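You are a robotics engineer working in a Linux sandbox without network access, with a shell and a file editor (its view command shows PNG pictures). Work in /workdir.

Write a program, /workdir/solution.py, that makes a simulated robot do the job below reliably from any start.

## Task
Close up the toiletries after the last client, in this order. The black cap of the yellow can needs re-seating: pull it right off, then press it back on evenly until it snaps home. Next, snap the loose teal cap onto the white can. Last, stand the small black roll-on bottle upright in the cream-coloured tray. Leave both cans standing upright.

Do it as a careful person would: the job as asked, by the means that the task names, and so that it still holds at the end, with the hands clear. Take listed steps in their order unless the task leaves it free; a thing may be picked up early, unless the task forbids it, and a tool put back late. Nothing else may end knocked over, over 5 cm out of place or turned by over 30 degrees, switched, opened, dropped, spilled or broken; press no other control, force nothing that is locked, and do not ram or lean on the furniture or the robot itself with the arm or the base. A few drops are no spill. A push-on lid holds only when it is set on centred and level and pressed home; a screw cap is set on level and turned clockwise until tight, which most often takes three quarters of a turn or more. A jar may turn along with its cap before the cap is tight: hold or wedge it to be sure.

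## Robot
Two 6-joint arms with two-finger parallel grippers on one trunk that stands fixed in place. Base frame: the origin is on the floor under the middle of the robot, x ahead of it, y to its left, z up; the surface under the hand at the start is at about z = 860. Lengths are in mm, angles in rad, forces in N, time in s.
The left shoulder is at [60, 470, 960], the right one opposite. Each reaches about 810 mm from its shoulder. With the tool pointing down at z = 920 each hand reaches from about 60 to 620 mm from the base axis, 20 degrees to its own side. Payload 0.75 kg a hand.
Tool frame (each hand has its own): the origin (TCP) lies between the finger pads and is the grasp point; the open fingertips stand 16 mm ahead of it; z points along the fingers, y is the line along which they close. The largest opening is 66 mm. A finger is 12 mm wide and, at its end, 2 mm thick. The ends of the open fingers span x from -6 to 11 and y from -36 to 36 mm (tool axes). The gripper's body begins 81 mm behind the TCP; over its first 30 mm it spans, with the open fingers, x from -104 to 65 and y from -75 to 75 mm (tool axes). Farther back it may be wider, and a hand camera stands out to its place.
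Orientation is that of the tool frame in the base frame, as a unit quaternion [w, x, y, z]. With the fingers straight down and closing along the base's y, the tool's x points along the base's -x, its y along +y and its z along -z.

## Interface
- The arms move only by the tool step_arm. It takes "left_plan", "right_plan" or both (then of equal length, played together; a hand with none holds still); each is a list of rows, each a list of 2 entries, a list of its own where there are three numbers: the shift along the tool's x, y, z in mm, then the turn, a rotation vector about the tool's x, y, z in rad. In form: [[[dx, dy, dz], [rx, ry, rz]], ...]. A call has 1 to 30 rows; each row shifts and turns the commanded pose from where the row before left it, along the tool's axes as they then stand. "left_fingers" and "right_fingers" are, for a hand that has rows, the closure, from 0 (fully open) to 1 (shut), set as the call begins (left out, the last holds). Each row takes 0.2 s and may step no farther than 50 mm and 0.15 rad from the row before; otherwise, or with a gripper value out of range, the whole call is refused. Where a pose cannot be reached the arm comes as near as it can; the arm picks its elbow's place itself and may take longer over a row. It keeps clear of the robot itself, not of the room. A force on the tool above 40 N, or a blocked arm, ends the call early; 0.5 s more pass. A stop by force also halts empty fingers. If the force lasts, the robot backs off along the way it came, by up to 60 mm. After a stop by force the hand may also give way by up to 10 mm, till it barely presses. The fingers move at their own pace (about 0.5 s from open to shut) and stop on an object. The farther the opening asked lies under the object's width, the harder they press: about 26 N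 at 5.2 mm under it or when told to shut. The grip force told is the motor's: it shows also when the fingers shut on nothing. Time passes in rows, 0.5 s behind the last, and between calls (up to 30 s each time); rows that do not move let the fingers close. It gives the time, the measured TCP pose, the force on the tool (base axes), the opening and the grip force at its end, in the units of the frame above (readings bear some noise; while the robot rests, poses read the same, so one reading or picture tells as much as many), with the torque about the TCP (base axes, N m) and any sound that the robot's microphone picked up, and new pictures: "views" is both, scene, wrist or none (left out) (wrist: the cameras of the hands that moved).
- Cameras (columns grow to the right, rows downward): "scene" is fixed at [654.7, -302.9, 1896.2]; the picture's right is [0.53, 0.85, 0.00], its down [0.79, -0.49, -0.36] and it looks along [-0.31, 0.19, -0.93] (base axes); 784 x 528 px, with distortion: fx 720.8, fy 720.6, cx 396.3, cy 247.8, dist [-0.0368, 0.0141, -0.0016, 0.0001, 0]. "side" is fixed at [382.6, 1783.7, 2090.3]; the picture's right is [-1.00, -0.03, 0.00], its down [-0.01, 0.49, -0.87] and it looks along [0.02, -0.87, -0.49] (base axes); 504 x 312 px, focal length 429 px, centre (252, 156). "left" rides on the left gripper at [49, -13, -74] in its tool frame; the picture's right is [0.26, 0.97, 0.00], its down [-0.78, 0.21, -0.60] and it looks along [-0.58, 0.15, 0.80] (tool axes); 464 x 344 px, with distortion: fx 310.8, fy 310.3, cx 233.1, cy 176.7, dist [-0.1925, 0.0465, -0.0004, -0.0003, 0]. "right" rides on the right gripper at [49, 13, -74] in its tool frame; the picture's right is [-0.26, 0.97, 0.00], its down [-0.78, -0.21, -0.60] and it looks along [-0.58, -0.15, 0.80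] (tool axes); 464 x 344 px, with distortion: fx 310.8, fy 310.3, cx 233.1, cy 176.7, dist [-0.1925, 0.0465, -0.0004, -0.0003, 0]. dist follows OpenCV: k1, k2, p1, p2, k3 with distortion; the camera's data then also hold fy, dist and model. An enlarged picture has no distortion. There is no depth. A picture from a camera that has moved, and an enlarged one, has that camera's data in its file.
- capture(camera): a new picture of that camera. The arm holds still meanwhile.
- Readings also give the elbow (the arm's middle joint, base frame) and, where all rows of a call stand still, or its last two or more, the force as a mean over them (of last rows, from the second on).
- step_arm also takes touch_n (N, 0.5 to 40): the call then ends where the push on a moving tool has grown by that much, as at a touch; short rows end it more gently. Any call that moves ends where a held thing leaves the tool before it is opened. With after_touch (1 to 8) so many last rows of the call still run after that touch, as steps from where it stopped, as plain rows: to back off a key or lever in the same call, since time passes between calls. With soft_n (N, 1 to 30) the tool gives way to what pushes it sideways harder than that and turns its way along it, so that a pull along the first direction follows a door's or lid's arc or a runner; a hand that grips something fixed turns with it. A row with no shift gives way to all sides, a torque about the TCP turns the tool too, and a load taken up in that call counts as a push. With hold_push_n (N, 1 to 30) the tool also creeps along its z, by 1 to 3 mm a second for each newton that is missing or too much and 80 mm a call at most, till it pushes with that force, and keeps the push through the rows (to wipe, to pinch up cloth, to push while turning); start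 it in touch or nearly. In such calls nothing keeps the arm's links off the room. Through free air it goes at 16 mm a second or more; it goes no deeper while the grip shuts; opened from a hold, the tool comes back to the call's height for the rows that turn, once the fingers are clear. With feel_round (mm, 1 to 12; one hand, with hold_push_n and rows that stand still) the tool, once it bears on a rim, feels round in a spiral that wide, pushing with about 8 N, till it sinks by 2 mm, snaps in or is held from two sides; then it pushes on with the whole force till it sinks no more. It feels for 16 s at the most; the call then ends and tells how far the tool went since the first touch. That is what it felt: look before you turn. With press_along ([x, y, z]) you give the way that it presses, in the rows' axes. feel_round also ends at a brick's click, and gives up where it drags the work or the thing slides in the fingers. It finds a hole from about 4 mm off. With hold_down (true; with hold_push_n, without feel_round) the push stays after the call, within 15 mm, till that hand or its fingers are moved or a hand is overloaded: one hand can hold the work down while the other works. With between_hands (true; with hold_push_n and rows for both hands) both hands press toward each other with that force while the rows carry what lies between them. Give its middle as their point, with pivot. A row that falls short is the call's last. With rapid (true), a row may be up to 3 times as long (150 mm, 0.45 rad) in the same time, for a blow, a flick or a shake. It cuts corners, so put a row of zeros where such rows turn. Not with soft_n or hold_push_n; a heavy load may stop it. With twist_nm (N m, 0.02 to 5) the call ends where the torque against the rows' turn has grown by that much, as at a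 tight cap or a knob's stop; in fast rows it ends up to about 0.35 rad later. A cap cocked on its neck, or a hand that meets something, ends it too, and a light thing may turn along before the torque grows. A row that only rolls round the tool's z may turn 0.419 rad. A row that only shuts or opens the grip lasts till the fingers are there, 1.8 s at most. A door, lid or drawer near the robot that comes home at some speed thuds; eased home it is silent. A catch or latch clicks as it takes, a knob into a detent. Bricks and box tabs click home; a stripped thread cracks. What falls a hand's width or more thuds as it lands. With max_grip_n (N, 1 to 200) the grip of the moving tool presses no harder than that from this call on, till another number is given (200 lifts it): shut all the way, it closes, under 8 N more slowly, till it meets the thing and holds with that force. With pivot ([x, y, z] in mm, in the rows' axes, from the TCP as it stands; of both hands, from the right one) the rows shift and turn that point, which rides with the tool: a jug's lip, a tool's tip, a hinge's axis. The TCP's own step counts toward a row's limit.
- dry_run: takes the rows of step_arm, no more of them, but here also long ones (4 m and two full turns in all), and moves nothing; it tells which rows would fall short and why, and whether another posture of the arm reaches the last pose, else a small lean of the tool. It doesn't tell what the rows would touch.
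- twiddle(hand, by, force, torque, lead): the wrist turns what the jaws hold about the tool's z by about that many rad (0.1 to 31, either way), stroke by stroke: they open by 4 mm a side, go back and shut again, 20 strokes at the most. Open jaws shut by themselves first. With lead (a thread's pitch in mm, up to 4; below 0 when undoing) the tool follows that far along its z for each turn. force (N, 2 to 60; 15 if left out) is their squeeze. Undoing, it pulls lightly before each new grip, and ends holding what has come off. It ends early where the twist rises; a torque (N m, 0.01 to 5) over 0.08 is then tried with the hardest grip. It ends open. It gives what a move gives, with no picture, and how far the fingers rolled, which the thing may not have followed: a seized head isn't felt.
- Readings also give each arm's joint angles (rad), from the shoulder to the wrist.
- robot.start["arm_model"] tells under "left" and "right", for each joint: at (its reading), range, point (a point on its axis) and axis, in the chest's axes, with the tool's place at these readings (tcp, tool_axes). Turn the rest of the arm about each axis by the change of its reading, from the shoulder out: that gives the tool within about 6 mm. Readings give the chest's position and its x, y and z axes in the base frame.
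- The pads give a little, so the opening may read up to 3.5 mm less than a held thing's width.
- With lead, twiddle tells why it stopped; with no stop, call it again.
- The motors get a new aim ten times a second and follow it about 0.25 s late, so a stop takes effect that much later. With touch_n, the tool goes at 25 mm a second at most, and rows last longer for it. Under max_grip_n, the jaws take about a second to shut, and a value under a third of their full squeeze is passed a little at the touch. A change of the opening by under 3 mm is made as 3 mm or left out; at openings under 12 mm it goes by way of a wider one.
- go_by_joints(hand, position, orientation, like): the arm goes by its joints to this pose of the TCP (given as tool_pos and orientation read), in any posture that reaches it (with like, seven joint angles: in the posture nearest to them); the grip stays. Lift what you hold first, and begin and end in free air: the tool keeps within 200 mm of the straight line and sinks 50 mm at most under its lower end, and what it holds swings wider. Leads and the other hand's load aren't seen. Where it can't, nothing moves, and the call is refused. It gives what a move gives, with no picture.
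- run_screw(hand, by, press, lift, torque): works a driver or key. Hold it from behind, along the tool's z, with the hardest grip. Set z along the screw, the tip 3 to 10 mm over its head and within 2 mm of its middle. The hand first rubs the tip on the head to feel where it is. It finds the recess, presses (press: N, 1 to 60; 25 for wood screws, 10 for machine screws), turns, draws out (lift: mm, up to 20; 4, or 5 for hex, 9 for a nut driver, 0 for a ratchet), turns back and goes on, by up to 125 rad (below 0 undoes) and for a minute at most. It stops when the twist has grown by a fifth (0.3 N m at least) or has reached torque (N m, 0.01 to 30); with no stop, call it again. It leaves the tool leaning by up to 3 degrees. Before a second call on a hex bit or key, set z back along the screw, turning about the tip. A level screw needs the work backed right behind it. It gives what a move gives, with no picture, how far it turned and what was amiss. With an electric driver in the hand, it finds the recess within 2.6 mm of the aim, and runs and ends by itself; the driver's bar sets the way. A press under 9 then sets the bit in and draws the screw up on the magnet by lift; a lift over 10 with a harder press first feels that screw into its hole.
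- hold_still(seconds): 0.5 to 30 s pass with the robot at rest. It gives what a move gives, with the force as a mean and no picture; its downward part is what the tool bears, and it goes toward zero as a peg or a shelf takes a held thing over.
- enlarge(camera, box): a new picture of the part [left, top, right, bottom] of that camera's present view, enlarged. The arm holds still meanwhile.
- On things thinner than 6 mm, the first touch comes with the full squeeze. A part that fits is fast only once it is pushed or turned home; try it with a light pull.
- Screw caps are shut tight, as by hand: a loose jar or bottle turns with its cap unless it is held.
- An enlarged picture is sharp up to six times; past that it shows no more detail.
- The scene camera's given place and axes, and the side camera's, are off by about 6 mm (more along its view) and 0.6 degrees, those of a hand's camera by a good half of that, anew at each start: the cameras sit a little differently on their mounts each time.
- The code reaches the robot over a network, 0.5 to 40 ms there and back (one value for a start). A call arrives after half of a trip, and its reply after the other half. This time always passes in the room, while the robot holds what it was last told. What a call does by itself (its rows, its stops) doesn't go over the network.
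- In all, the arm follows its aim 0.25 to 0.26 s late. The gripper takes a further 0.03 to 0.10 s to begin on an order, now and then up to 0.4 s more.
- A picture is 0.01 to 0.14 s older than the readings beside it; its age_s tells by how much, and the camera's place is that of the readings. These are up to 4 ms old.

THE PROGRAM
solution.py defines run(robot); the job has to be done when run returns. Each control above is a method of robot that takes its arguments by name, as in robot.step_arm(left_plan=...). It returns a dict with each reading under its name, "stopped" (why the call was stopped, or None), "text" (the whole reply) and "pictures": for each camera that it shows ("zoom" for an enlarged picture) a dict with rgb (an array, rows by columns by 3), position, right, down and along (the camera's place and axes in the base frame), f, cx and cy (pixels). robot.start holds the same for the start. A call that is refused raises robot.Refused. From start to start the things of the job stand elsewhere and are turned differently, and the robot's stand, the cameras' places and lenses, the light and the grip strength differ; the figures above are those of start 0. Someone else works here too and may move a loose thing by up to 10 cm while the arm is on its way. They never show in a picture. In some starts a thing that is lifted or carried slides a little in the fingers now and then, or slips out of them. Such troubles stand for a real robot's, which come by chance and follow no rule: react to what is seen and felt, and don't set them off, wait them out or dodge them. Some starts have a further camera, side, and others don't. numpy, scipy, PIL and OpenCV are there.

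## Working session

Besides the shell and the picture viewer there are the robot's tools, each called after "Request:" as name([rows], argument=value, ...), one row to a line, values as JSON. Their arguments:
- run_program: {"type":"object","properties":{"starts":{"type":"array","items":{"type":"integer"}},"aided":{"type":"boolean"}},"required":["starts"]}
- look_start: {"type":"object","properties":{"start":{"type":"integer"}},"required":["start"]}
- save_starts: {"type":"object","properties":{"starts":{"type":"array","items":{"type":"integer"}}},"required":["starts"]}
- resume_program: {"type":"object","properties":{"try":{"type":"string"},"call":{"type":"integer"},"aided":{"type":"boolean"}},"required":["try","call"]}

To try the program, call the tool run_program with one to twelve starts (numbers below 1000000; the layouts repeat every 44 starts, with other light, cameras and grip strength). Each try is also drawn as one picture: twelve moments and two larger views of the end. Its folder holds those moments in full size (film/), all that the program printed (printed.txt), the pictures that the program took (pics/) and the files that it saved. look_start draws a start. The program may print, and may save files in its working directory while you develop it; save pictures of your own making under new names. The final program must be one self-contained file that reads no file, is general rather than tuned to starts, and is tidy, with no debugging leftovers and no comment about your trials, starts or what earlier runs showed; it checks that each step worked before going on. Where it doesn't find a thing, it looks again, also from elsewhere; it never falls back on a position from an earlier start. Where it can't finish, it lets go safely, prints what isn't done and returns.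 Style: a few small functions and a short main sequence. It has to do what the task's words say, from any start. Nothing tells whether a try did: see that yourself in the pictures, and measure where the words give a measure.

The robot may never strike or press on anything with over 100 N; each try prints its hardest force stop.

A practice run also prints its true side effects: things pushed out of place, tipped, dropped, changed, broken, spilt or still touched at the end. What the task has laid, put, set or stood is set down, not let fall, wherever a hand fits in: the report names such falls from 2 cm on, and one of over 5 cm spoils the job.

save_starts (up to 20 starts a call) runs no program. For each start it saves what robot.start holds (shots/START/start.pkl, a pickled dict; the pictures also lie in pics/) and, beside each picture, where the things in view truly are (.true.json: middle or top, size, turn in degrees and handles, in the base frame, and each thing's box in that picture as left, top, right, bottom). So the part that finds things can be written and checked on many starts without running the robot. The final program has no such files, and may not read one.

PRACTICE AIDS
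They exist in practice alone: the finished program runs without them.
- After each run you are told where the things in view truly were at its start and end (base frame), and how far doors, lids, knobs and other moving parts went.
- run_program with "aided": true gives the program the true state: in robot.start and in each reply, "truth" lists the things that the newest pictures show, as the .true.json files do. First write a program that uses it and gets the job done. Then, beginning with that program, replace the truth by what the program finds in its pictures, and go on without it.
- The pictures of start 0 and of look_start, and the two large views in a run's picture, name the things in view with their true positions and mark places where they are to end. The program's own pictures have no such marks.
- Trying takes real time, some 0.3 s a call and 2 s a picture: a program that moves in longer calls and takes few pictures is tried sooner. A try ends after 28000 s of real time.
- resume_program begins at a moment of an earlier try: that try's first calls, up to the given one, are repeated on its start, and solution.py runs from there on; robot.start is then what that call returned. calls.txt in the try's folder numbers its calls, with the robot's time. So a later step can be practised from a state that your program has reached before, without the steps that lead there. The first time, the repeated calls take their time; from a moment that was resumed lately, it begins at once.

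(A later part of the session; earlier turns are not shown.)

```bash
cd /workdir; cat dev/build.sh; cat dev/src/a_geo.py dev/src/b_vis.py
```

```text
#!/bin/bash
cd /workdir/dev/src; cat a_geo.py b_vis.py c_arm.py d_plan.py e_job.py > ../../solution.py
if [ "$1" = dev ]; then cat z_dev.py >> ../../solution.py; fi
python3 -m py_compile ../../solution.py; rm -rf ../../__pycache__; wc -l ../../solution.py
"""Re-seat the yellow can's cap, cap the white can, stand the roll-on bottle in the tray.

Lengths are in mm. Things are found by matching their outlines and colours: roughly in the
scene camera, then closely in the camera of the hand that is about to touch them.
"""
from collections import namedtuple
from functools import cache, cached_property
from itertools import product

import cv2
import numpy as np
from scipy.spatial.transform import Rotation

DEG = np.pi / 180
UP = np.array([0.0, 0.0, 1.0])
COUNTER = 860


# ---------------------------------------------------------------- geometry

def unit(v):
    return v / np.maximum(np.linalg.norm(v, axis=-1, keepdims=True), 1e-9)


def turn(vector):
    return cv2.Rodrigues(np.array(vector, float))[0]


def turn_vector(R):
    return Rotation.from_matrix(R).as_rotvec()


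def turn_between(a, b):
    normal = np.cross(a, b)
    return turn(unit(normal) * np.arctan2(np.linalg.norm(normal), a @ b))


def heading(yaw):
    return np.array([np.cos(yaw), np.sin(yaw), 0.0])


def aim(yaw, pitch):
    """Tool axes for fingers that point along yaw and dip by pitch, with the camera underneath."""
    return turn(UP * yaw) @ turn([0, np.pi / 2 + pitch, 0])


# ---------------------------------------------------------------- the things

# A colour is (mean, spread) of log brightness, red-green and yellow-blue, against the room's beige.
BLACK = (-1.5, -0.03, -0.15), (0.4, 0.2, 0.25)
YELLOW = (-0.45, 0.18, 0.6), (0.5, 0.15, 0.25)
WHITE = (-0.1, -0.03, -0.1), (0.5, 0.15, 0.22)
STEEL = (-0.64, 0.07, 0.07), (0.25, 0.1, 0.15)
TEAL = (-0.6, -0.55, -0.32), (0.5, 0.2, 0.2)
GREY = (-0.45, -0.09, -0.13), (0.35, 0.1, 0.15)
CREAM = (0.02, 0.03, 0.22), (0.3, 0.1, 0.15)

# A round thing, from its foot up: radius, height, colour of the band above, whether the ring shows.
Thing = namedtuple('Thing', 'name rings')
DOME = ((25, 149.6, STEEL, True), (13.6, 164.1, None, False), (6.9, 164.1, WHITE, False), (6.9, 180, WHITE, False))


def cap_rings(colour, z=0):
    return (26.3, z, colour, True), (26.3, z + 40.3, colour, False), (21.2, z + 49, colour, False)


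YELLOW_CAN = Thing('yellow can', ((25, 0, YELLOW, False), (25, 151, None, False)) + cap_rings(BLACK, 151))
YELLOW_OPEN = Thing('yellow can', ((25, 0, YELLOW, False),) + DOME)
WHITE_CAN = Thing('white can', ((25, 0, WHITE, False), (25, 151, None, False)) + cap_rings(TEAL, 151))
WHITE_OPEN = Thing('white can', ((25, 0, WHITE, False),) + DOME)
BLACK_CAP = Thing('black cap', cap_rings(BLACK))
TEAL_CAP = Thing('teal cap', cap_rings(TEAL))
ROLL_ON = Thing('roll-on', ((21, 0, None, False), (21, 59.3, BLACK, False), (12.4, 72, GREY, True),
                            (12.4, 88, GREY, False)))
TRAY = Thing('tray', ())

# Where a thing was seen, and how well. The axis of the tray is the direction of its short side.
Sight = namedtuple('Sight', 'score thing foot axis')


def model(thing, foot, axis, eye, gap=2.5):
    """What an eye sees of a thing: outline points, their tangents, and points by colour."""
    if thing is TRAY:
        return tray_model(foot, axis)
    height = (eye - foot) @ axis
    toward = eye - foot - height * axis
    far = max(np.linalg.norm(toward), 1e-6)
    frame = np.array([toward / far, np.cross(axis, toward / far), axis])
    rz = np.array([ring[:2] for ring in thing.rings], float)
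    rz = np.vstack([[0, rz[0, 1]], rz, [0, rz[-1, 1]]])
    slope = unit(np.diff(rz, axis=0))

    def ring(r, z, phi):
        return np.stack(np.broadcast_arrays(r * np.cos(phi), r * np.sin(phi), z), -1).reshape(-1, 3)

    def facing(k, phi):
        return slope[k, 1] * (far * np.cos(phi) - rz[k, 0]) - slope[k, 0] * (height - rz[k, 1])

    def in_sight(points):
        ray = unit([far, 0, height] - points)
        probe = points[:, None] + ray[:, None] * np.geomspace(2, 120, 10)[:, None]
        radius = np.interp(probe[..., 2], rz[1:-1, 1] + 1e-6 * np.arange(len(rz) - 2), rz[1:-1, 0], 0, 0)
        return (np.hypot(probe[..., 0], probe[..., 1]) > radius - 0.3).all(1)

    points, tangents, patches = [], [], []
    for k, (r, z, colour, shows) in enumerate(thing.rings, 1):
        phi = np.linspace(-np.pi, np.pi, int(2 * np.pi * r / gap), endpoint=False)
        below, above = facing(k - 1, phi) > 0, facing(k, phi) > 0
        phi = phi[(below | above) if shows else (below ^ above)]
        points.append(ring(r, z, phi))
        tangents.append(ring(1, 0, phi + np.pi / 2))
        cos = (r + slope[k, 0] * (height - z) / slope[k, 1]) / far if slope[k, 1] > 0.2 else 1
        for side in (np.arccos(cos), -np.arccos(cos)) if abs(cos) < 1 else ():
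            band = np.linspace(rz[k], rz[k + 1], max(4, int(np.linalg.norm(rz[k + 1] - rz[k]) / gap)))[1:-1]
            points.append(ring(band[:, 0], band[:, 1], side))
            tangents.append(ring(slope[k, 0], slope[k, 1], np.full(len(band), side)))
        if colour:
            phi = np.linspace(-np.pi, np.pi, 12, endpoint=False)
            band = np.linspace(rz[k], rz[k + 1], 5)[1:-1]
            skin = ring(band[:, :1], band[:, 1:], phi[facing(k, phi) > 0.2 * np.hypot(far, height - z)])
            patches.append((colour, foot + skin[in_sight(skin)] @ frame))
    points, tangents = np.vstack(points), np.vstack(tangents)
    keep = in_sight(points) & (np.linalg.norm(np.cross(tangents, unit([far, 0, height] - points)), axis=1) > 0.25)
    return foot + points[keep] @ frame, tangents[keep] @ frame, patches


def tray_model(foot, axis):
    """Both edges of the tray's rim, and its floor."""
    axes = np.array([axis, np.cross(UP, axis), UP])
    along = np.linspace(-0.85, 0.85, 9)[:, None]
    points, tangents = [], []
    for half, k, sign in product(((85, 100), (79, 94)), (0, 1), (1, -1)):
        points.append(UP * 45 + sign * half[k] * axes[k] + along * half[1 - k] * axes[1 - k])
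        tangents.append(np.tile(axes[1 - k], (len(along), 1)))
    floor = np.array(list(product((-45, 0, 45), (-55, 0, 55), (4,)))) @ axes
    return foot + np.vstack(points), np.vstack(tangents), [(CREAM, foot + floor)]


# ---------------------------------------------------------------- seeing

class View:
    """A picture with its camera; free marks the pixels that the robot does not cover."""
    PAD = 250

    def __init__(self, picture, beige=None):
        self.picture = picture
        self.eye = np.array(picture['position'], float)
        self.axes = np.array([picture[k] for k in ('right', 'down', 'along')], float)
        light = np.log(cv2.GaussianBlur(picture['rgb'].astype(np.float32), (0, 0), 0.7) + 25)
        tone = light @ np.float32([[1 / 3, 1.5, 0.75], [1 / 3, -1.5, 0.75], [1 / 3, 0, -1.5]])
        self.beige = np.median(tone[tone[..., 0] >= np.median(tone[..., 0])], axis=0) if beige is None else beige
        self.tone = tone - self.beige
        self.free = np.pad(np.ones(np.array(tone.shape[:2]) - 6, np.uint8), 3)
        self.colours = {}

    def project(self, points):
        c = self.picture
        d = (points - self.eye) @ self.axes.T
        xy = d[..., :2] / np.maximum(d[..., 2:], 1)
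        k1, k2 = c.get('dist', (0, 0))[:2]
        r2 = np.minimum((xy ** 2).sum(-1, keepdims=True), 2)
        return xy * (1 + k1 * r2 + k2 * r2 ** 2) * [c['f'], c.get('fy', c['f'])] + [c['cx'], c['cy']]

    def outline(self, points, tangents):
        uv = self.project(points)
        return uv, unit(self.project(points + 0.1 * tangents) - uv)[:, ::-1] * [1, -1]

    def hide(self, points):
        cv2.fillConvexPoly(self.free, cv2.convexHull(self.project(points).clip(-3000, 3000).astype(np.int32)), 0)

    def shows(self, uv):
        u, v = np.moveaxis(np.rint(uv).astype(int), -1, 0)
        return self.free[v.clip(0, len(self.free) - 1), u.clip(0, self.free.shape[1] - 1)] > 0

    def sample(self, uv):
        return cv2.remap(self.tone, uv.astype(np.float32), None, cv2.INTER_LINEAR, borderMode=cv2.BORDER_REPLICATE)

    @cached_property
    def edge_maps(self):
        gx, gy = (cv2.Sobel(self.tone, cv2.CV_32F, dx, 1 - dx) / 8 for dx in (1, 0))
        maps = []
        for c, s in ((np.cos(a), np.sin(a)) for a in np.arange(12, dtype=np.float32) * np.pi / 12):
            step = (np.linalg.norm(gx * c + gy * s, axis=2) - 2 * np.linalg.norm(gy * c - gx * s, axis=2)).clip(0)
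            maps.append(np.pad(cv2.GaussianBlur(step / (step + 0.03), (0, 0), 1.3) * self.free, self.PAD))
        return maps

    def colour_map(self, colour):
        if colour not in self.colours:
            misfit = (((self.tone - np.float32(colour[0])) / np.float32(colour[1])) ** 2).sum(2)
            self.colours[colour] = np.pad(np.exp(-misfit / 4) * self.free, self.PAD)
        return self.colours[colour]

    def sweep(self, points, tangents, patches, reach):
        """How well a model's edges and colours agree with the picture, for each shift of it in pixels."""
        def total(maps, uv):
            corner = np.rint(uv).astype(int) + self.PAD - reach
            side = 2 * reach + 1
            return sum((m[v:v + side, u:u + side] for m, (u, v) in zip(maps, corner)
                        if 0 <= u <= m.shape[1] - side and 0 <= v <= m.shape[0] - side), np.zeros((side, side), 'f'))
        uv, normal = self.outline(points, tangents)
        bins = np.rint(np.arctan2(normal[:, 1], normal[:, 0]) / np.pi * 12).astype(int) % 12
        edges = total([self.edge_maps[k] for k in bins], uv) / len(uv)
        colours = sum(total([self.colour_map(c)] * len(p), self.project(p)) for c, p in patches)
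        return edges, colours / max(1, sum(len(p) for _, p in patches))

    def steps(self, uv, normal, reach):
        """Offset and strength of the edges that cross each point's normal."""
        offset = np.arange(-reach - 1, reach + 1.01, 0.5)
        line = uv[:, None] + offset[:, None] * normal[:, None]
        tone = sum(self.sample(line + k * normal[:, None, ::-1] * [1, -1]) for k in (-1.5, 0, 1.5)) / 3
        step = np.linalg.norm(tone[:, 2:] - tone[:, :-2], axis=2)
        a, b, c = step[:, :-2], step[:, 1:-1], step[:, 2:]
        peak = (b > a) & (b >= c) & self.shows(line[:, 2:-2])
        return offset[2:-2] + 0.25 * (a - c) / np.minimum(a - 2 * b + c, -1e-9), peak * b / (b + 0.03)


def slide(view, sight, span, ways, gap=4):
    """Shift a sight by up to span along two ways, to where the picture agrees best with it."""
    shape = model(sight.thing, sight.foot, sight.axis, view.eye, gap)
    middle = shape[0][np.linalg.norm(view.project(shape[0]) - view.project(view.eye + view.axes[2]), axis=1).argmin()]
    reach = min(int(span * view.picture['f'] / np.linalg.norm(middle - view.eye)) + 2, 110)
    edges, colours = view.sweep(*shape, reach)
    score = edges * (colours + 0.2)
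    row, column = np.unravel_index(score.argmax(), score.shape)
    pixels = view.project(middle + ways) - view.project(middle)
    move = np.linalg.lstsq(pixels.T, [column - reach, row - reach], rcond=None)[0] @ ways
    return sight._replace(score=float(score[row, column]), foot=sight.foot + move)


def ranked(sights):
    return sorted(sights, key=lambda sight: -sight.score)


def scan(view, thing):
    """The likeliest places on the whole counter for a thing."""
    cells = [np.array([x, y, COUNTER], float) for x in range(260, 780, 100) for y in range(-650, 500, 100)]
    axes = [heading(yaw * DEG) for yaw in range(0, 180, 5)] if thing is TRAY else [UP]
    rough = [slide(view, Sight(0, thing, foot, axis), 70, np.eye(3)[:2])
             for foot in cells if view.shows(view.project(foot)) for axis in axes]
    return ranked(slide(view, sight, 8, np.eye(3)[:2]) for sight in ranked(rough)[:20])


def refine(view, sight, sway):
    """Pull a sight onto the nearest edges; sway is about how far its axis may be off."""
    thing, foot, axis = sight[1:]
    tilts = np.linalg.svd(axis[None])[2][1:]
    prior = np.diag([15.0 ** -2] * 3 + [sway ** -2] * 2)
    for reach in (8, 6, 4, 3, 2, 2):
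        points, tangents, _ = model(thing, foot, axis, view.eye)
        uv, normal = view.outline(points, tangents)
        seen = view.shows(uv)
        if seen.sum() < 15:
            return sight._replace(score=0)
        points, uv, normal = points[seen], uv[seen], normal[seen]
        offset, strength = view.steps(uv, normal, reach + 2)
        middle = foot + axis * ((points - foot) @ axis).mean()
        moves = [*np.eye(3), *(np.cross(tilt, points - middle) for tilt in tilts)]
        J = np.stack([((view.project(points + 1e-4 * m) - uv) * normal).sum(1) * 1e4 for m in moves], 1)
        change, undo = np.zeros(5), np.r_[0, 0, 0, tilts @ np.cross(axis, sight.axis)]
        for spread in reach / np.array([1.5, 2.2, 3]):
            weight = strength ** 2 * np.exp(-0.5 * ((offset - (J @ change)[:, None]) / spread) ** 2) / 4
            pick = np.arange(len(uv)), weight.argmax(1)
            change = np.linalg.solve((J.T * weight[pick]) @ J + prior, J.T @ (weight * offset)[pick] + prior @ undo)
        R = turn(change[3:] @ tilts)
        foot, axis = middle + change[:3] + R @ (foot - middle), R @ axis
    return Sight(float((strength[pick] * np.exp(-0.5 * (offset[pick] - J @ change) ** 2)).mean()), thing, foot, axis)


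def locate(view, sight, span, sway):
    """Find a thing in a close view, within span of where it is expected and about sway of its lean."""
    top = sight.thing.rings[-1][1] - 25
    centre = sight.foot + top * sight.axis
    ray = unit(centre - view.eye)
    rough = []
    for depth, roll in product(np.linspace(-span, span, 2 * int(span / 6) + 1), np.arange(-5, 6) * 0.035):
        if abs(roll) <= 1.5 * sway:
            axis = turn(ray * roll) @ sight.axis
            guess = sight._replace(foot=centre + ray * depth - top * axis, axis=axis)
            rough.append(slide(view, guess, span, view.axes[:2], 2.5))
    return ranked(refine(view, guess, sway) for guess in ranked(rough)[:4])[0]
```

```bash
cd /workdir; cat dev/src/c_arm.py dev/src/d_plan.py
```

```text
# ---------------------------------------------------------------- the arms

SHOULDER = {'left': np.array([60.0, 470, 960]), 'right': np.array([60.0, -470, 960])}
OTHER = {'left': 'right', 'right': 'left'}
UPPER_ARM, FOREARM, HAND = np.array([60.0, 0, 300]), 300.0, 199.3
SPAN = np.linalg.norm(UPPER_ARM) + FOREARM
LOW, HIGH = np.array([[-3.05, -1.81, 0.04, -3.05, -1.83, -3.05], [3.05, 1.22, 3.1, 3.05, 2.19, 3.05]])
STIFFNESS = np.array([60, 230, 230, 78, 45, 10]) * 1000.0  # N mm / rad
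LAG = np.array([-3, -2, -2, -3, -2, -3]) / 1000  # rad that a rising joint trails its command
# The open hand as boxes (lowest and highest corner, tool axes), from the fingertips back to the wrist.
BOXES = np.array([[[-8, -38, 0], [11, 38, 16]], [[-16, -55, -22], [15, 55, 0]], [[-30, -75, -81], [16, 75, -22]],
                  [[30, -35, -81], [60, 35, -67]], [[-104, -75, -125], [65, 75, -81]], [[-45, -45, -230], [45, 45, -125]]])
# Edges of a finger that its camera sees, and a hull round the finger; y counts from the pad.
FINGER_EDGES = (((10.2, 0.3, 16.4), (-1.5, 0.3, 16.4), 6), ((-1.5, 0.3, 16.4), (-18.1, 4.9, -29.3), 30),
                ((13.5, 16, -12.2), (8.3, 4.3, 14), 20))
FINGER_HULL = np.array([(11, -0.7, 17), (-2.5, -0.7, 17), (-26, 5.5, -48), (-10, 40, -35), (15, 22, -22), (9, 3, 17)])
STILL = [[0, 0, 0], [0, 0, 0]]


class Trouble(Exception):
    """Something did not go as it should."""


def mirror(hand):
    return np.array([-1, 1, 1, -1, 1, -1]) if hand == 'left' else np.ones(6)


def forward(hand, q):
    """The tool's pose at these joint angles."""
    q = q * mirror(hand)
    R = turn(UP * q[0]) @ turn([0, q[1], 0])
    elbow = SHOULDER[hand] + R @ UPPER_ARM
    R = R @ turn([0, q[2] - np.pi / 2, 0])
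    wrist = elbow + FOREARM * R[:, 0]
    R = R @ turn([q[3], 0, 0]) @ turn([0, q[4], 0]) @ turn([q[5], 0, 0])
    return wrist + HAND * R[:, 0], R @ turn([0, np.pi / 2, 0])


def inverse(hand, pose, near=np.zeros(6)):
    """Joint angles for a pose, with the wrist nearest to near; out of reach, those of the stretched arm."""
    wrist = pose[0] - HAND * pose[1][:, 2] - SHOULDER[hand]
    far, upper = np.clip(np.linalg.norm(wrist), 20, SPAN - 0.2), SPAN - FOREARM
    yaw, rise = np.arctan2(wrist[1], wrist[0]), np.arctan2(wrist[2], np.hypot(*wrist[:2]))
    lean = np.arctan2(*UPPER_ARM[::-2]) - rise - np.arccos((upper ** 2 + far ** 2 - FOREARM ** 2) / (2 * upper * far))
    dip = np.arccos((FOREARM ** 2 + far ** 2 - upper ** 2) / (2 * FOREARM * far)) - rise
    M = aim(yaw, dip - np.pi / 2).T @ pose[1] @ turn([0, -np.pi / 2, 0])
    both = [mirror(hand) * [yaw, lean, dip - lean + np.pi / 2, np.arctan2(s * M[1, 0], -s * M[2, 0]),
                            s * np.arccos(np.clip(M[0, 0], -1, 1)), np.arctan2(s * M[0, 1], s * M[0, 2])] for s in (1, -1)]
    return min(both, key=lambda q: np.abs(q - near)[3:].sum())


def spare_reach(hand, pose):
    return SPAN - np.linalg.norm(pose[0] - HAND * pose[1][:, 2] - SHOULDER[hand])


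def bearing(hand, point):
    return np.arctan2(*(point - SHOULDER[hand])[1::-1])


def between(start, goal, step=15, angle=0.08):
    """Poses along the straight way from start to goal, start left out."""
    shift, twist = goal[0] - start[0], turn_vector(start[1].T @ goal[1])
    count = int(max(np.linalg.norm(shift) / step, np.linalg.norm(twist) / angle)) + 1
    return [(start[0] + shift * t, start[1] @ turn(twist * t)) for t in np.arange(1, count + 1) / count]


def moved(pose, shift):
    return pose[0] + shift, pose[1]


def to_tool(pose, sight):
    return sight._replace(foot=pose[1].T @ (sight.foot - pose[0]), axis=pose[1].T @ sight.axis)


def to_base(pose, sight):
    return sight._replace(foot=pose[0] + pose[1] @ sight.foot, axis=pose[1] @ sight.axis)


class Arm:
    """One arm. Its joints are soft and stick, so each command is set off by the lag that it will have."""

    def __init__(self, robot, hand):
        self.robot, self.hand = robot, hand
        self.read(robot.start)
        self.command, self.lag = self.pose, LAG
        self.load, self.aloft = None, False
        picture = robot.start['pictures'][hand]
        view = View(picture)
        self.beige, self.axes = view.beige, view.axes @ self.pose[1]
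        self.eye = self.pose[1].T @ (view.eye - self.pose[0]) - self.finger_offset(view)

    def read(self, reply):
        w, x, y, z = reply[self.hand + '_orientation']
        self.pose = np.array(reply[self.hand + '_tool_pos']), Rotation.from_quat([x, y, z, w]).as_matrix()
        self.q = inverse(self.hand, self.pose, np.delete(reply[self.hand + '_joint angles'], 2))
        self.width = reply[self.hand + '_gripper_width']
        self.text = reply['text']

    def on_finger(self, points, side):
        return self.pose[0] + (points + [0, self.width / 2, 0]) * [1, side, 1] @ self.pose[1].T

    def finger_offset(self, view):
        """How far the fingers lie from where the camera's given mount puts them, in tool axes."""
        points, tangents = [], []
        for side, (a, b, count) in product((1, -1), FINGER_EDGES):
            points.append(self.on_finger(np.linspace(a, b, count + 2)[1:-1], side))
            tangents.append(np.gradient(points[-1], axis=0) * side)
        uv, normal = view.outline(np.vstack(points), np.vstack(tangents))
        points, normal, offset = np.vstack(points)[view.shows(uv)], normal[view.shows(uv)], np.zeros(3)
        for span, width in ((10, 3), (1.5, 1)):
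            trials = offset + span * np.mgrid[-1:1.01:0.1, -1:1.01:0.1, -1:1.01:0.2].reshape(3, -1).T
            uv = view.project(points + (trials @ self.pose[1].T)[:, None])
            contrast = view.sample(uv + width * normal) - view.sample(uv - width * normal)
            offset = trials[np.abs(np.tanh(contrast[..., 0]).mean(1)).argmax()]
        return offset

    def look(self):
        p, R = self.pose
        picture = self.robot.capture(camera=self.hand)['pictures'][self.hand]
        right, down, along = self.axes @ R.T
        view = View(dict(picture, position=p + R @ self.eye, right=right, down=down, along=along), self.beige)
        hull = np.linspace(FINGER_HULL, np.roll(FINGER_HULL, -1, 0), 10).reshape(-1, 3)
        for side in (1, -1):
            view.hide(self.on_finger(hull, side))
        return view

    def band(self, q):
        """How far each joint's command must turn back before the joint follows."""
        radius = np.linalg.norm((forward(self.hand, q)[0] - SHOULDER[self.hand])[:2])
        return np.array([6, 0.075 * radius + 1, 16, 6, 12, 6]) / 1000

    def lag_at(self, q):
        """What the joints will trail by when they come to q; one that stays keeps what it has."""
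        band, now = self.band(q), self.q - inverse(self.hand, self.command, self.q)
        return np.where(np.abs(q - self.q) > 0.0015, self.lag + band * (q < self.q), now.clip(self.lag, self.lag + band))

    def rows(self, poses):
        rows = []
        for goal in poses:
            for p, R in between(self.command, goal, 45, 0.14):
                p0, R0 = self.command
                rows.append([(R0.T @ (p - p0)).tolist(), turn_vector(R0.T @ R).tolist()])
                self.command = p, R
        return rows

    def jump(self, pose):
        """Go by the joints, through free air."""
        q, self.lag = inverse(self.hand, pose), LAG
        q = np.clip(q - self.lag_at(q), LOW, HIGH)
        p, R = forward(self.hand, q)
        x, y, z, w = Rotation.from_matrix(R).as_quat().tolist()
        reply = self.robot.go_by_joints(hand=self.hand, position=p.tolist(), orientation=[w, x, y, z],
                                        like=np.insert(q, 2, 0).tolist())
        self.command = p, R
        take_in(reply, [self])

    def glide(self, pose, step=15, free=True):
        """Go straight; in free air, learn from what is left over."""
        path, q = [], self.q
        for waypoint in between(self.pose, pose, max(step, np.linalg.norm(pose[0] - self.pose[0]) / 20)):
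            q = inverse(self.hand, waypoint, q)
            path.append(q)
        lag, moving = self.lag_at(q), np.abs(q - self.q) > 0.0015
        play({self: [forward(self.hand, np.clip(q - lag, LOW, HIGH)) for q in path]})
        if free:
            self.lag = np.clip(self.lag + 0.8 * moving * (self.q - q), -0.03, 0.03)

    def settle(self, pose, within=2.0):
        for _ in range(3):
            self.glide(pose)
            if np.linalg.norm(self.pose[0] - pose[0]) < within:
                break

    def straining(self, q, force):
        """The command under which the tool, stuck at q, bears on something with this force."""
        here = forward(self.hand, q)[0]
        J = np.array([forward(self.hand, q + dq)[0] - here for dq in 1e-5 * np.eye(6)]) * 1e5
        wind_up = J @ force / STIFFNESS
        lag = self.lag + self.band(q) * (1 - np.tanh(wind_up / 0.003)) / 2
        return forward(self.hand, np.clip(q + wind_up - lag, LOW, HIGH))

    def fingers(self, closure):
        take_in(self.robot.step_arm(**{self.hand + '_plan': [STILL] * 4, self.hand + '_fingers': closure}), [self])


def take_in(reply, arms):
    """Update arms from a reply; a stop or a lost load is trouble."""
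    cut_short = reply['stopped'] or ('short by' in reply['text'] and 'a pose was out of reach')
    for arm in arms:
        arm.read(reply)
        if cut_short:
            arm.command = arm.pose
        if arm.load and arm.width < 2 * arm.load.thing.rings[0][0] - 20:
            cut_short = f'the {arm.load.thing.name} slipped out of the fingers'
            arm.load, arm.aloft = None, False
    if cut_short:
        raise Trouble(cut_short)


def play(paths):
    """Command each arm through its poses, all in one call."""
    plans = {arm.hand + '_plan': arm.rows(poses) for arm, poses in paths.items()}
    count = max(map(len, plans.values()))
    plans = {name: rows + [STILL] * (count - len(rows)) for name, rows in plans.items()}
    for first in range(0, count, 30):
        take_in(next(iter(paths)).robot.step_arm(**{name: rows[first:first + 30] for name, rows in plans.items()}), paths)


# ---------------------------------------------------------------- planning

# The fingers hold a thing this high above its foot; they point along yaw and dip by pitch.
Grip = namedtuple('Grip', 'height yaw pitch')
ENOUGH = 30  # a margin beyond which more is no better
SEAT = 151  # the height of a seated cap's rim on its can
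# Stops on the way to a pose, as (back, up).
TAKING = (90, 30), (45, 12), (12, 2)
SEATING = (70, 46), (0, 42), (0, 17), (0, 8)
PULLING = (0, 30), (0, 60)


def choose(options, margins):
    """Of (cost, option) pairs the one whose least margin, less its cost, is greatest, with that value."""
    best = -np.inf, None
    for cost, option in sorted(options, key=lambda pair: pair[0]):
        value = ENOUGH - cost
        if value <= best[0]:
            break
        for margin in margins(option):
            value = min(value, margin - cost)
            if value <= best[0]:
                break
        else:
            best = value, option
    return best


def surface(sight):
    if sight.thing is TRAY:
        return tray_model(sight.foot, sight.axis)[0]
    r, z = np.array([ring[:2] for ring in sight.thing.rings], float).T
    heights, phi = np.linspace(0, z[-1], int(z[-1] / 20) + 2)[:, None], np.arange(10) * np.pi / 5
    r = np.interp(heights, z, r)
    points = np.stack(np.broadcast_arrays(r * np.cos(phi), r * np.sin(phi), heights), -1).reshape(-1, 3)
    return sight.foot + points @ turn_between(UP, sight.axis).T


def room(pose, obstacles, load=None):
    """The least gap between a hand, with its load, and the obstacles or the counter."""
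    local = (obstacles - pose[0]) @ pose[1]
    gap = np.linalg.norm(np.maximum(BOXES[:, :1] - local, local - BOXES[:, 1:]).clip(0), axis=2).min()
    if load:
        height = (local - load.foot) @ load.axis
        aside = np.linalg.norm(local - load.foot - height[:, None] * load.axis, axis=1) - load.thing.rings[0][0]
        gap = min(gap, np.hypot(aside.clip(0), np.maximum(-height, height - load.thing.rings[-1][1]).clip(0)).min())
    return min(gap, pose[0][2] + (BOXES[3:] * pose[1][2]).min(1).sum(1).min() - COUNTER + 8)


def margins_along(hand, poses, obstacles, load=None):
    """How far these poses stay from the end of the reach, a straight wrist, the joints' stops and the obstacles."""
    for pose in poses:
        yield 1.5 * spare_reach(hand, pose)
        q = inverse(hand, pose)
        yield 100 * min(abs(q[4]), (q - LOW).min(), (HIGH - q).min())
        yield room(pose, obstacles, load)


def hold_pose(sight, grip):
    return sight.foot + grip.height * sight.axis, turn_between(UP, sight.axis) @ aim(grip.yaw, grip.pitch)


def place_pose(load, foot, axis, yaw):
    """The pose, pointing along yaw, that stands a load with its foot and axis there."""
    R = aim(yaw, -np.arcsin(load.axis[2]))
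    R = turn_between(R @ load.axis, axis) @ R
    return foot - R @ load.foot, R


def short_of(pose, back, up):
    return moved(pose, up * UP - back * unit(pose[1][:, 2] * [1, 1, 0]))


def drawn_back(pose):
    return moved(pose, -70 * pose[1][:, 2])


def plan_grip(hand, sight, height, pitch, stops, obstacles, beside=None):
    """The best way round for a hand at a thing; beside is the yaw of the other hand, if that is there too."""
    def margins(grip):
        if beside is not None:
            yield abs(grip.yaw - beside) / DEG - 60
        pose = hold_pose(sight, grip)
        yield from margins_along(hand, [pose, *(short_of(pose, *stop) for stop in stops)], obstacles)
        yield room(drawn_back(pose), obstacles)
    return choose([(abs(swing) * (0.03 + 0.15 * np.cos(pitch)), Grip(height, bearing(hand, sight.foot) + swing * DEG, pitch))
                   for swing in range(-90, 91, 10)], margins)


def plan_best(options, plan):
    """Of (cost, arguments) pairs the one for which plan gives the best (value, result)."""
    plan = cache(plan)
    value, arguments = choose(options, lambda arguments: [plan(*arguments)[0]])
    return value, plan(*arguments)[1]


def plan_transfer(cell, hands, sight, goal, ways, stops, beside=None):
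    """A hand and its grips to take a thing (None if it has it) and to put it at a goal."""
    def plan(hand, height, pitch):
        load, pick, first = cell.arms[hand].load, None, ENOUGH
        if load:
            height, pitch = -load.foot @ load.axis, -np.arcsin(load.axis[2])
        else:
            first, pick = plan_grip(hand, sight, height, pitch, TAKING, cell.obstacles(sight))
        second, place = plan_grip(hand, goal, height, pitch, stops, cell.obstacles(sight, goal), beside)
        return min(first, second) + 0.2 * (max(first, second) - ENOUGH), (cell.arms[hand], pick, place)
    hands = [hand for hand in hands if cell.arms[hand].load] or hands
    return plan_best([(cost, (hand, height, pitch * DEG)) for hand in hands for cost, height, pitch in ways], plan)


def plan_hold(cell, can, plan_work):
    """How one hand takes a can to a spot where the other can work on it, and that one's plan."""
    obstacles = cell.obstacles(can)
    front = min(sight.foot[0] for sight in cell.seen.values()) + 20
    shifts = [(x, y, 0) for x in range(0, -260, -20) for y in range(-240, 241, 20) if x == 0 or can.foot[0] + x >= front]
    take = cache(lambda hand, height, pitch: plan_grip(hand, can, height, pitch * DEG, TAKING, obstacles))
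    work = cache(lambda hand, shift, yaw: plan_work(OTHER[hand], can._replace(foot=can.foot + shift), yaw))

    def grip_at(hand, height, pitch, shift):
        grip = take(hand, height, pitch)[1]
        return grip._replace(yaw=grip.yaw + bearing(hand, can.foot + shift) - bearing(hand, can.foot))

    def margins(option):
        hand, height, pitch, shift, lift = option
        value, grip = take(hand, height, pitch)
        yield value + 8
        there = grip_at(*option[:4])
        yield work(hand, shift, round(there.yaw, 1))[0]
        start, end = hold_pose(can, grip), hold_pose(can._replace(foot=can.foot + shift), there)
        way = [end, *between(moved(start, lift * UP), moved(end, lift * UP), 25, 0.2)]
        yield from margins_along(hand, way, obstacles, to_tool(start, can))

    options = [(np.linalg.norm(shift) / 25 + 2 * any(shift) + abs(pitch - 12) / 6 + (height - 100) / 12 + lift / 10 - 2,
                (hand, height, pitch, shift, lift))
               for hand in SHOULDER if not cell.arms[hand].load
               for height, pitch, shift, lift in product((100, 120), (0, 6, 12, 18), shifts, (20, 70))]
    value, (hand, height, pitch, shift, lift) = choose(options, margins)
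    there = grip_at(hand, height, pitch, shift)
    hold = Hold(cell.arms[hand], take(hand, height, pitch)[1], np.array(shift, float), there.yaw, lift)
    return value, (hold, work(hand, shift, round(there.yaw, 1))[1])


Hold = namedtuple('Hold', 'arm grip shift yaw lift')
```

```bash
cd /workdir; cat dev/src/e_job.py dev/src/z_dev.py; cat dev/src/x1.py; ls runs dev
```

```text
# ---------------------------------------------------------------- the work cell

class Cell:
    """The arms, and where each thing was last seen."""

    def __init__(self, robot):
        self.robot = robot
        self.arms = {hand: Arm(robot, hand) for hand in SHOULDER}
        self.seen = {}

    def obstacles(self, *but):
        names = [sight.thing.name for sight in but if sight]
        return np.vstack([[[0, 0, 0]], *(surface(sight) for name, sight in self.seen.items() if name not in names)])

    def views(self):
        yield View(self.robot.capture(camera='scene')['pictures']['scene'])

    def survey(self, *wanted):
        """Find things on the counter; each is given as the looks that it may have."""
        views = self.views()
        view = next(views)
        for looks in wanted:
            self.seen.pop(looks[0].name, None)
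        for looks in wanted:
            sights = [sight for thing in looks for sight in scan(view, thing)
                      if all(np.linalg.norm(sight.foot - other.foot) > 35
                             for other in self.seen.values() if TRAY not in (thing, other.thing))]
            best = ranked(sights)[0]
            if best.score < 0.27:
                raise Trouble(f'the {looks[0].name} is not to be seen')
            self.seen[best.thing.name] = best


def travel(arm, goal, obstacles):
    """Go through free air, only as high as need be."""
    def raised(pose, z):
        pose = moved(pose, UP * (z - pose[0][2]))
        while spare_reach(arm.hand, pose) < 12:
            pose = moved(pose, -10 * heading(bearing(arm.hand, pose[0])))
        return pose

    def margins(z):
        for q in np.linspace(*(inverse(arm.hand, raised(pose, z)) for pose in (arm.pose, goal)), 12):
            yield room(forward(arm.hand, q), obstacles, arm.load) - 8
    z = choose([(lift / 20, max(arm.pose[0][2], goal[0][2]) + lift) for lift in range(0, 200, 30)], margins)[1]
    for pose in (raised(arm.pose, z), raised(goal, z)):
        if min(np.linalg.norm(pose[0] - end[0]) for end in (arm.pose, goal)) > 20:
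            arm.jump(pose)
    arm.jump(goal)


def park(cell, arm):
    """Fold an arm in over the robot's base, out of the scene camera's way."""
    yaw, pitch = bearing(arm.hand, SHOULDER[OTHER[arm.hand]]), -np.arcsin(arm.load.axis[2]) if arm.load else np.pi / 2
    p, R = SHOULDER[arm.hand] + (250 + HAND * np.cos(pitch)) * heading(yaw) + 190 * UP, aim(yaw, pitch)
    if np.linalg.norm(arm.pose[0] - p) > 50:
        travel(arm, (p, R), cell.obstacles(arm.load))


def take(cell, arm, sight, grip):
    """Close in on a thing by the hand's camera and grip it; gives its place as this arm reckons it."""
    travel(arm, short_of(hold_pose(sight, grip), *TAKING[0]), cell.obstacles())
    seen = sight
    for stop, span, sway in zip(TAKING, (45, 12, 7), (0.06, 0.01, 0.003)):
        if stop is not TAKING[0]:
            arm.glide(short_of(hold_pose(seen, grip), *stop))
        seen = locate(arm.look(), seen, span, sway)
        if seen.score < 0.45:
            raise Trouble(f'the {sight.thing.name} is not where it was')
    arm.settle(hold_pose(seen, grip))
    arm.fingers(1)
    if abs(arm.width - 2 * sight.thing.rings[0][0]) > 8:
        raise Trouble(f'the fingers missed the {sight.thing.name}')
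    arm.load = to_tool(arm.pose, seen)
    check_load(arm, arm.look(), 0.003)
    return to_base(arm.pose, arm.load)


def check_load(arm, view, sway):
    seen = locate(view, to_base(arm.pose, arm.load), 12, sway)
    if seen.score > 0.45:
        arm.load = to_tool(arm.pose, seen)


def touch_down(arm, pose):
    """Lower the load to a pose, and on until something bears it."""
    arm.glide(moved(pose, 8 * UP))
    for depth in (10, 20, 30):
        arm.glide(moved(pose, -depth * UP), step=5, free=False)
        if arm.pose[0][2] > pose[0][2] - depth + 5:
            arm.aloft = False
            return relax(arm)
    raise Trouble(f'nothing bears the {arm.load.thing.name}')


def relax(arm):
    play({arm: [arm.straining(arm.q, 0 * UP)]})


def release(arm):
    relax(arm)
    arm.load = None
    arm.fingers(0)
    arm.glide(drawn_back(arm.pose))


def shift_can(arm, foot, yaw, lift):
    """Carry the held can, low and upright, to stand at foot."""
    axis = to_base(arm.pose, arm.load).axis
    arm.aloft = True
    arm.glide(moved(arm.pose, lift * UP))
    arm.glide(place_pose(arm.load, foot + lift * UP, axis, yaw))
    touch_down(arm, place_pose(arm.load, foot, axis, yaw))


def pull_off(arm, holder):
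    """Pull ever harder, while the holder bears down as hard, and lift the cap well clear."""
    start, q, held = arm.pose, arm.q, holder.q
    arm.aloft = True
    for force in range(3, 37, 3):
        play({arm: [arm.straining(q, force * UP)] * 2, holder: [holder.straining(held, -(force + 3) * UP)] * 2})
        if 'pop' in arm.text or arm.pose[0][2] > start[0][2] + 15:
            break
    else:
        arm.aloft = False
        raise Trouble('the cap does not come off')
    play({holder: [holder.straining(held, -4 * UP)]})
    arm.glide(moved(start, PULLING[-1][1] * UP))


def seat(arm, can, yaw, stops):
    """Bring the held cap down on a can by the hand's camera, and press until it snaps."""
    def pose(back, up):
        return short_of(place_pose(arm.load, can.foot + SEAT * can.axis, can.axis, yaw), back, up)
    for back, up in stops:
        arm.settle(pose(back, up), 3 if up < 30 else 20)
        if not back and up > 30:
            continue
        view = arm.look()
        check_load(arm, view, 0.01)
        view.hide(surface(to_base(arm.pose, arm.load)))
        seen = locate(view, can, *((45, 0.06) if back else (8, 0.002)))
        if seen.score > 0.45:
            can = seen
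        elif back:
            raise Trouble(f'the {can.thing.name} is not where it was')
    home = pose(0, 0)
    arm.glide(home, step=5, free=False)
    q = inverse(arm.hand, home, arm.q)
    for force in range(3, 34, 3):
        play({arm: [arm.straining(q, -force * UP)] * 2})
        if 'snap' in arm.text:
            arm.aloft = False
            return
    arm.aloft = False
    raise Trouble('the cap does not snap home')


# ---------------------------------------------------------------- the job

CAP_WAYS = [(abs(pitch - 42) / 5 + (height - 25), height, pitch) for height in (25, 28) for pitch in (30, 34, 38, 42, 48, 54)]
BOTTLE_WAYS = [(abs(pitch - 65) / 8, 48, pitch) for pitch in range(40, 91, 10)]


def on_top(can):
    return can._replace(foot=can.foot + SEAT * can.axis)


def reseat_black_cap(cell):
    can = cell.seen['yellow can']

    def plan_work(hand, can, beside):
        return plan_best([(cost, (pitch * DEG,)) for cost, height, pitch in CAP_WAYS if height == 25],
                         lambda pitch: plan_grip(hand, on_top(can), 24, pitch, TAKING + PULLING, cell.obstacles(can), beside))
    value, (hold, grip) = plan_hold(cell, can, plan_work)
    holder, arm = hold.arm, cell.arms[OTHER[hold.arm.hand]]
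    home = take(cell, holder, can, hold.grip).foot
    if hold.shift.any():
        shift_can(holder, home + hold.shift, hold.yaw, hold.lift)
    cell.seen['yellow can'] = there = can._replace(foot=can.foot + hold.shift)
    seen = take(cell, arm, there, grip._replace(height=SEAT + grip.height))
    arm.load = to_tool(arm.pose, on_top(seen)._replace(thing=BLACK_CAP))
    pull_off(arm, holder)
    seat(arm, seen._replace(thing=YELLOW_OPEN), grip.yaw, SEATING[2:])
    release(arm)
    park(cell, arm)
    if hold.shift.any():
        shift_can(holder, home, hold.grip.yaw, hold.lift)
    cell.seen['yellow can'] = can
    release(holder)
    park(cell, holder)


def fit_teal_cap(cell):
    can, cap = cell.seen['white can'], cell.seen['teal cap']
    value, (arm, pick, place) = plan_transfer(cell, SHOULDER, cap, on_top(can), CAP_WAYS, SEATING)
    seen = take(cell, arm, cap, pick)
    arm.aloft = True
    arm.glide(moved(arm.pose, 40 * UP))
    del cell.seen['teal cap']
    can = can._replace(foot=can.foot + seen.foot - cap.foot)
    travel(arm, short_of(place_pose(arm.load, on_top(can).foot, UP, place.yaw), *SEATING[0]), cell.obstacles())
    seat(arm, can, place.yaw, SEATING)
    release(arm)
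    cell.seen['white can'] = cell.seen['white can']._replace(thing=WHITE_CAN)
    park(cell, arm)


def stow_roll_on(cell):
    bottle, tray = cell.seen['roll-on'], cell.seen['tray']
    goal = bottle._replace(foot=tray.foot + 4 * UP)
    value, (arm, pick, place) = plan_transfer(cell, SHOULDER, bottle, goal, BOTTLE_WAYS, ((0, 35), (0, 70)))
    seen = take(cell, arm, bottle, pick)
    arm.aloft = True
    arm.glide(moved(arm.pose, 70 * UP))
    del cell.seen['roll-on']
    foot = goal.foot + seen.foot - bottle.foot
    travel(arm, place_pose(arm.load, foot + 70 * UP, seen.axis, place.yaw), cell.obstacles())
    check_load(arm, arm.look(), 0.05)
    touch_down(arm, place_pose(arm.load, foot, seen.axis, place.yaw))
    release(arm)
    cell.seen['roll-on'] = goal
    park(cell, arm)


def run(robot):
    cell = Cell(robot)
    for arm in cell.arms.values():
        park(cell, arm)
    cell.survey((YELLOW_CAN,), (TEAL_CAP,), (TRAY,), (ROLL_ON,), (WHITE_OPEN,))
    reseat_black_cap(cell)
    cell.survey((YELLOW_CAN,), (TEAL_CAP,), (TRAY,), (ROLL_ON,), (WHITE_OPEN,))
    fit_teal_cap(cell)
    cell.survey((YELLOW_CAN,), (WHITE_CAN,), (TRAY,), (ROLL_ON,))
    stow_roll_on(cell)
    cell.survey((YELLOW_CAN,), (WHITE_CAN,), (TRAY,), (ROLL_ON,))


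# ======== dev logging
import builtins, time, traceback, sys
np.set_printoptions(precision=1, suppress=True, linewidth=220)
_F = open('out.txt', 'w'); _N = [0, 0]; _TRUTH = {}
def log(*a): builtins.print(*a, file=_F); _F.flush()
def print(*a): builtins.print(*a); log('PRINT', *a)
_STD = ('clock', 'left_', 'right_', 'chest', 'left joints', 'right joints')
_NAMES = {'mousse can': 'Y', 'mousse cap': 'Bc', 'dry shampoo can': 'W', 'dry shampoo cap': 'Tc', 'roll on bottle': 'Ro', 'sorting tray': 'Tr'}
def _truth(r):
    o = []
    for t in r.get('truth') or []:
        if t['name'] in _NAMES and 'centre' in t:
            s = f"{_NAMES[t['name']]}({t['centre'][0]:.0f},{t['centre'][1]:.0f},z{t['foot_top_z'][0]:.0f},t{t['tilt']})"
            if _TRUTH.get(t['name']) != s: o.append(s)
            _TRUTH[t['name']] = s
    if o: log('      TRUE', *o)
class _Robot:
    def __init__(s, r): s.r = r; s.start = r.start; s.Refused = r.Refused; _truth(r.start)
    def __getattr__(s, name):
        def call(**kw):
            fr = [f.name for f in traceback.extract_stack()[:-1] if f.name not in ('play', '<module>', 'run', 'call')]
            r = getattr(s.r, name)(**kw); _N[0] += 1
            if name in ('capture', 'enlarge'):
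                _truth(r); return r
            hs = [h for h in SHOULDER if h + '_plan' in kw or kw.get('hand') == h]
            x = [l[:200] for l in r['text'].split('\n') if not l.startswith(_STD)]
            log(f"{_N[0]:3d} {'.'.join(fr[-2:])[-22:]:22s} t={r['clock']:.0f}", *[f"{h[0]} {np.array(r[h+'_tool_pos'])} q5={r[h+'_joint angles'][5]:.2f} F={np.array(r[h+'_force']).round()} w={r[h+'_gripper_width']}" for h in hs], *x)
            return r
        return call
_locate = locate
def locate(view, sight, span, sway):
    s = _locate(view, sight, span, sway)
    im = cv2.resize(view.picture['rgb'][:, :, ::-1], None, fx=1.5, fy=1.5)
    cv2.drawContours(im, cv2.findContours(cv2.resize(view.free, None, fx=1.5, fy=1.5), cv2.RETR_LIST, cv2.CHAIN_APPROX_NONE)[0], -1, (255, 128, 0), 1)
    for g, c in ((sight, (0, 0, 255)), (s, (0, 255, 0))):
        for p in view.project(model(g.thing, g.foot, g.axis, view.eye)[0])[::2 if g is sight else 1]: cv2.circle(im, (int(p[0] * 1.5), int(p[1] * 1.5)), 1, c, -1)
    cv2.putText(im, f'{_N[0]} {s.thing.name} {s.score:.2f}', (5, 505), 0, 0.8, (0, 255, 255), 2)
    cv2.imwrite(f'd{_N[1]:02d}.jpg', im)
    import pickle; pickle.dump((view.picture, view.beige, view.free, tuple(sight.thing), sight.foot, sight.axis, span, sway), open(f'v{_N[1]:02d}.pkl', 'wb'))
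    log(f'      SEE d{_N[1]:02d} {s.thing.name} s={s.score:.2f} top={s.foot + s.axis * (s.thing.rings[-1][1] - 25)} d={s.foot - sight.foot + (s.axis - sight.axis) * (s.thing.rings[-1][1] - 25)} tilt={s.axis[:2] / DEG}'); _N[1] += 1
    return s
_survey = Cell.survey
def _s(self, *a, **k):
    try: return _survey(self, *a, **k)
    finally: log('   SURVEY', *[f'{n}{"*" if len(s.thing.rings) == 5 and s.thing.rings[1][1] == 151 else ""} {s.foot[:2].round()} {s.score:.2f} |' for n, s in self.seen.items()])
Cell.survey = _s
_glide = Arm.glide
def _g(self, pose, *a, **k):
    _glide(self, pose, *a, **k); _F.seek(_F.tell() - 1); log(f' e={self.pose[0] - pose[0]} r={np.linalg.norm(turn_vector(self.pose[1].T @ pose[1])) / DEG:.1f}')
Arm.glide = _g
_jump = Arm.jump
def _j(self, pose, *a, **k):
    _jump(self, pose, *a, **k); _F.seek(_F.tell() - 1); log(f' e={self.pose[0] - pose[0]}')
Arm.jump = _j
_hold, _transfer = plan_hold, plan_transfer
def _fmt(x):
    if isinstance(x, Grip): return f'h{x.height:.0f}/y{x.yaw / DEG:.0f}/p{x.pitch / DEG:.0f}'
    if isinstance(x, Arm): return x.hand
    if isinstance(x, tuple): return '(' + ' '.join(map(_fmt, x)) + ')'
    return f'{x:.1f}' if isinstance(x, float) else str(x)
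def plan_hold(*a, **k):
    r = _hold(*a, **k); log('   PLAN hold', _fmt(r)); return r
def plan_transfer(*a, **k):
    r = _transfer(*a, **k)
    if len(a) < 7: log('   PLAN transfer', _fmt(r))
    return r
_run = run
def run(robot):
    t0 = time.process_time()
    try: _run(_Robot(robot))
    except Exception as e:
        log(traceback.format_exc()); builtins.print('CRASH', repr(e))
    log('cpu', round(time.process_time() - t0))

def run(robot):
    robot=_Robot(robot)
    a=Arm.__new__(Arm); a.robot=robot; a.hand='right'; a.read(robot.start); a.command=a.pose; a.lag=LAG; a.load=None
    a.command=forward('right',a.q-LAG)
    p0,R0=a.pose
    for dz in (10,20,30,45,60,60,30,15):
        a.glide((p0+dz*UP,R0),free=False); robot.capture(camera='right')
dev:
a1.py
build.sh
e1.py
e2.py
e3.py
e4.py
e5.py
fit0.py
kin.py
lib0.py
lib1.py
mk.sh
mont.py
src
t1.py
t10.py
t2.py
t3.py
t4.py
t5.py
t6.py
t7.py
t8.py
t9.py
tab.py
vis0.py

runs:
004_start0
005_start0
006_start0
007_start32
007_start6
008_start0
009_start0
010_start8
011_start2
012_start2
013_start2
```

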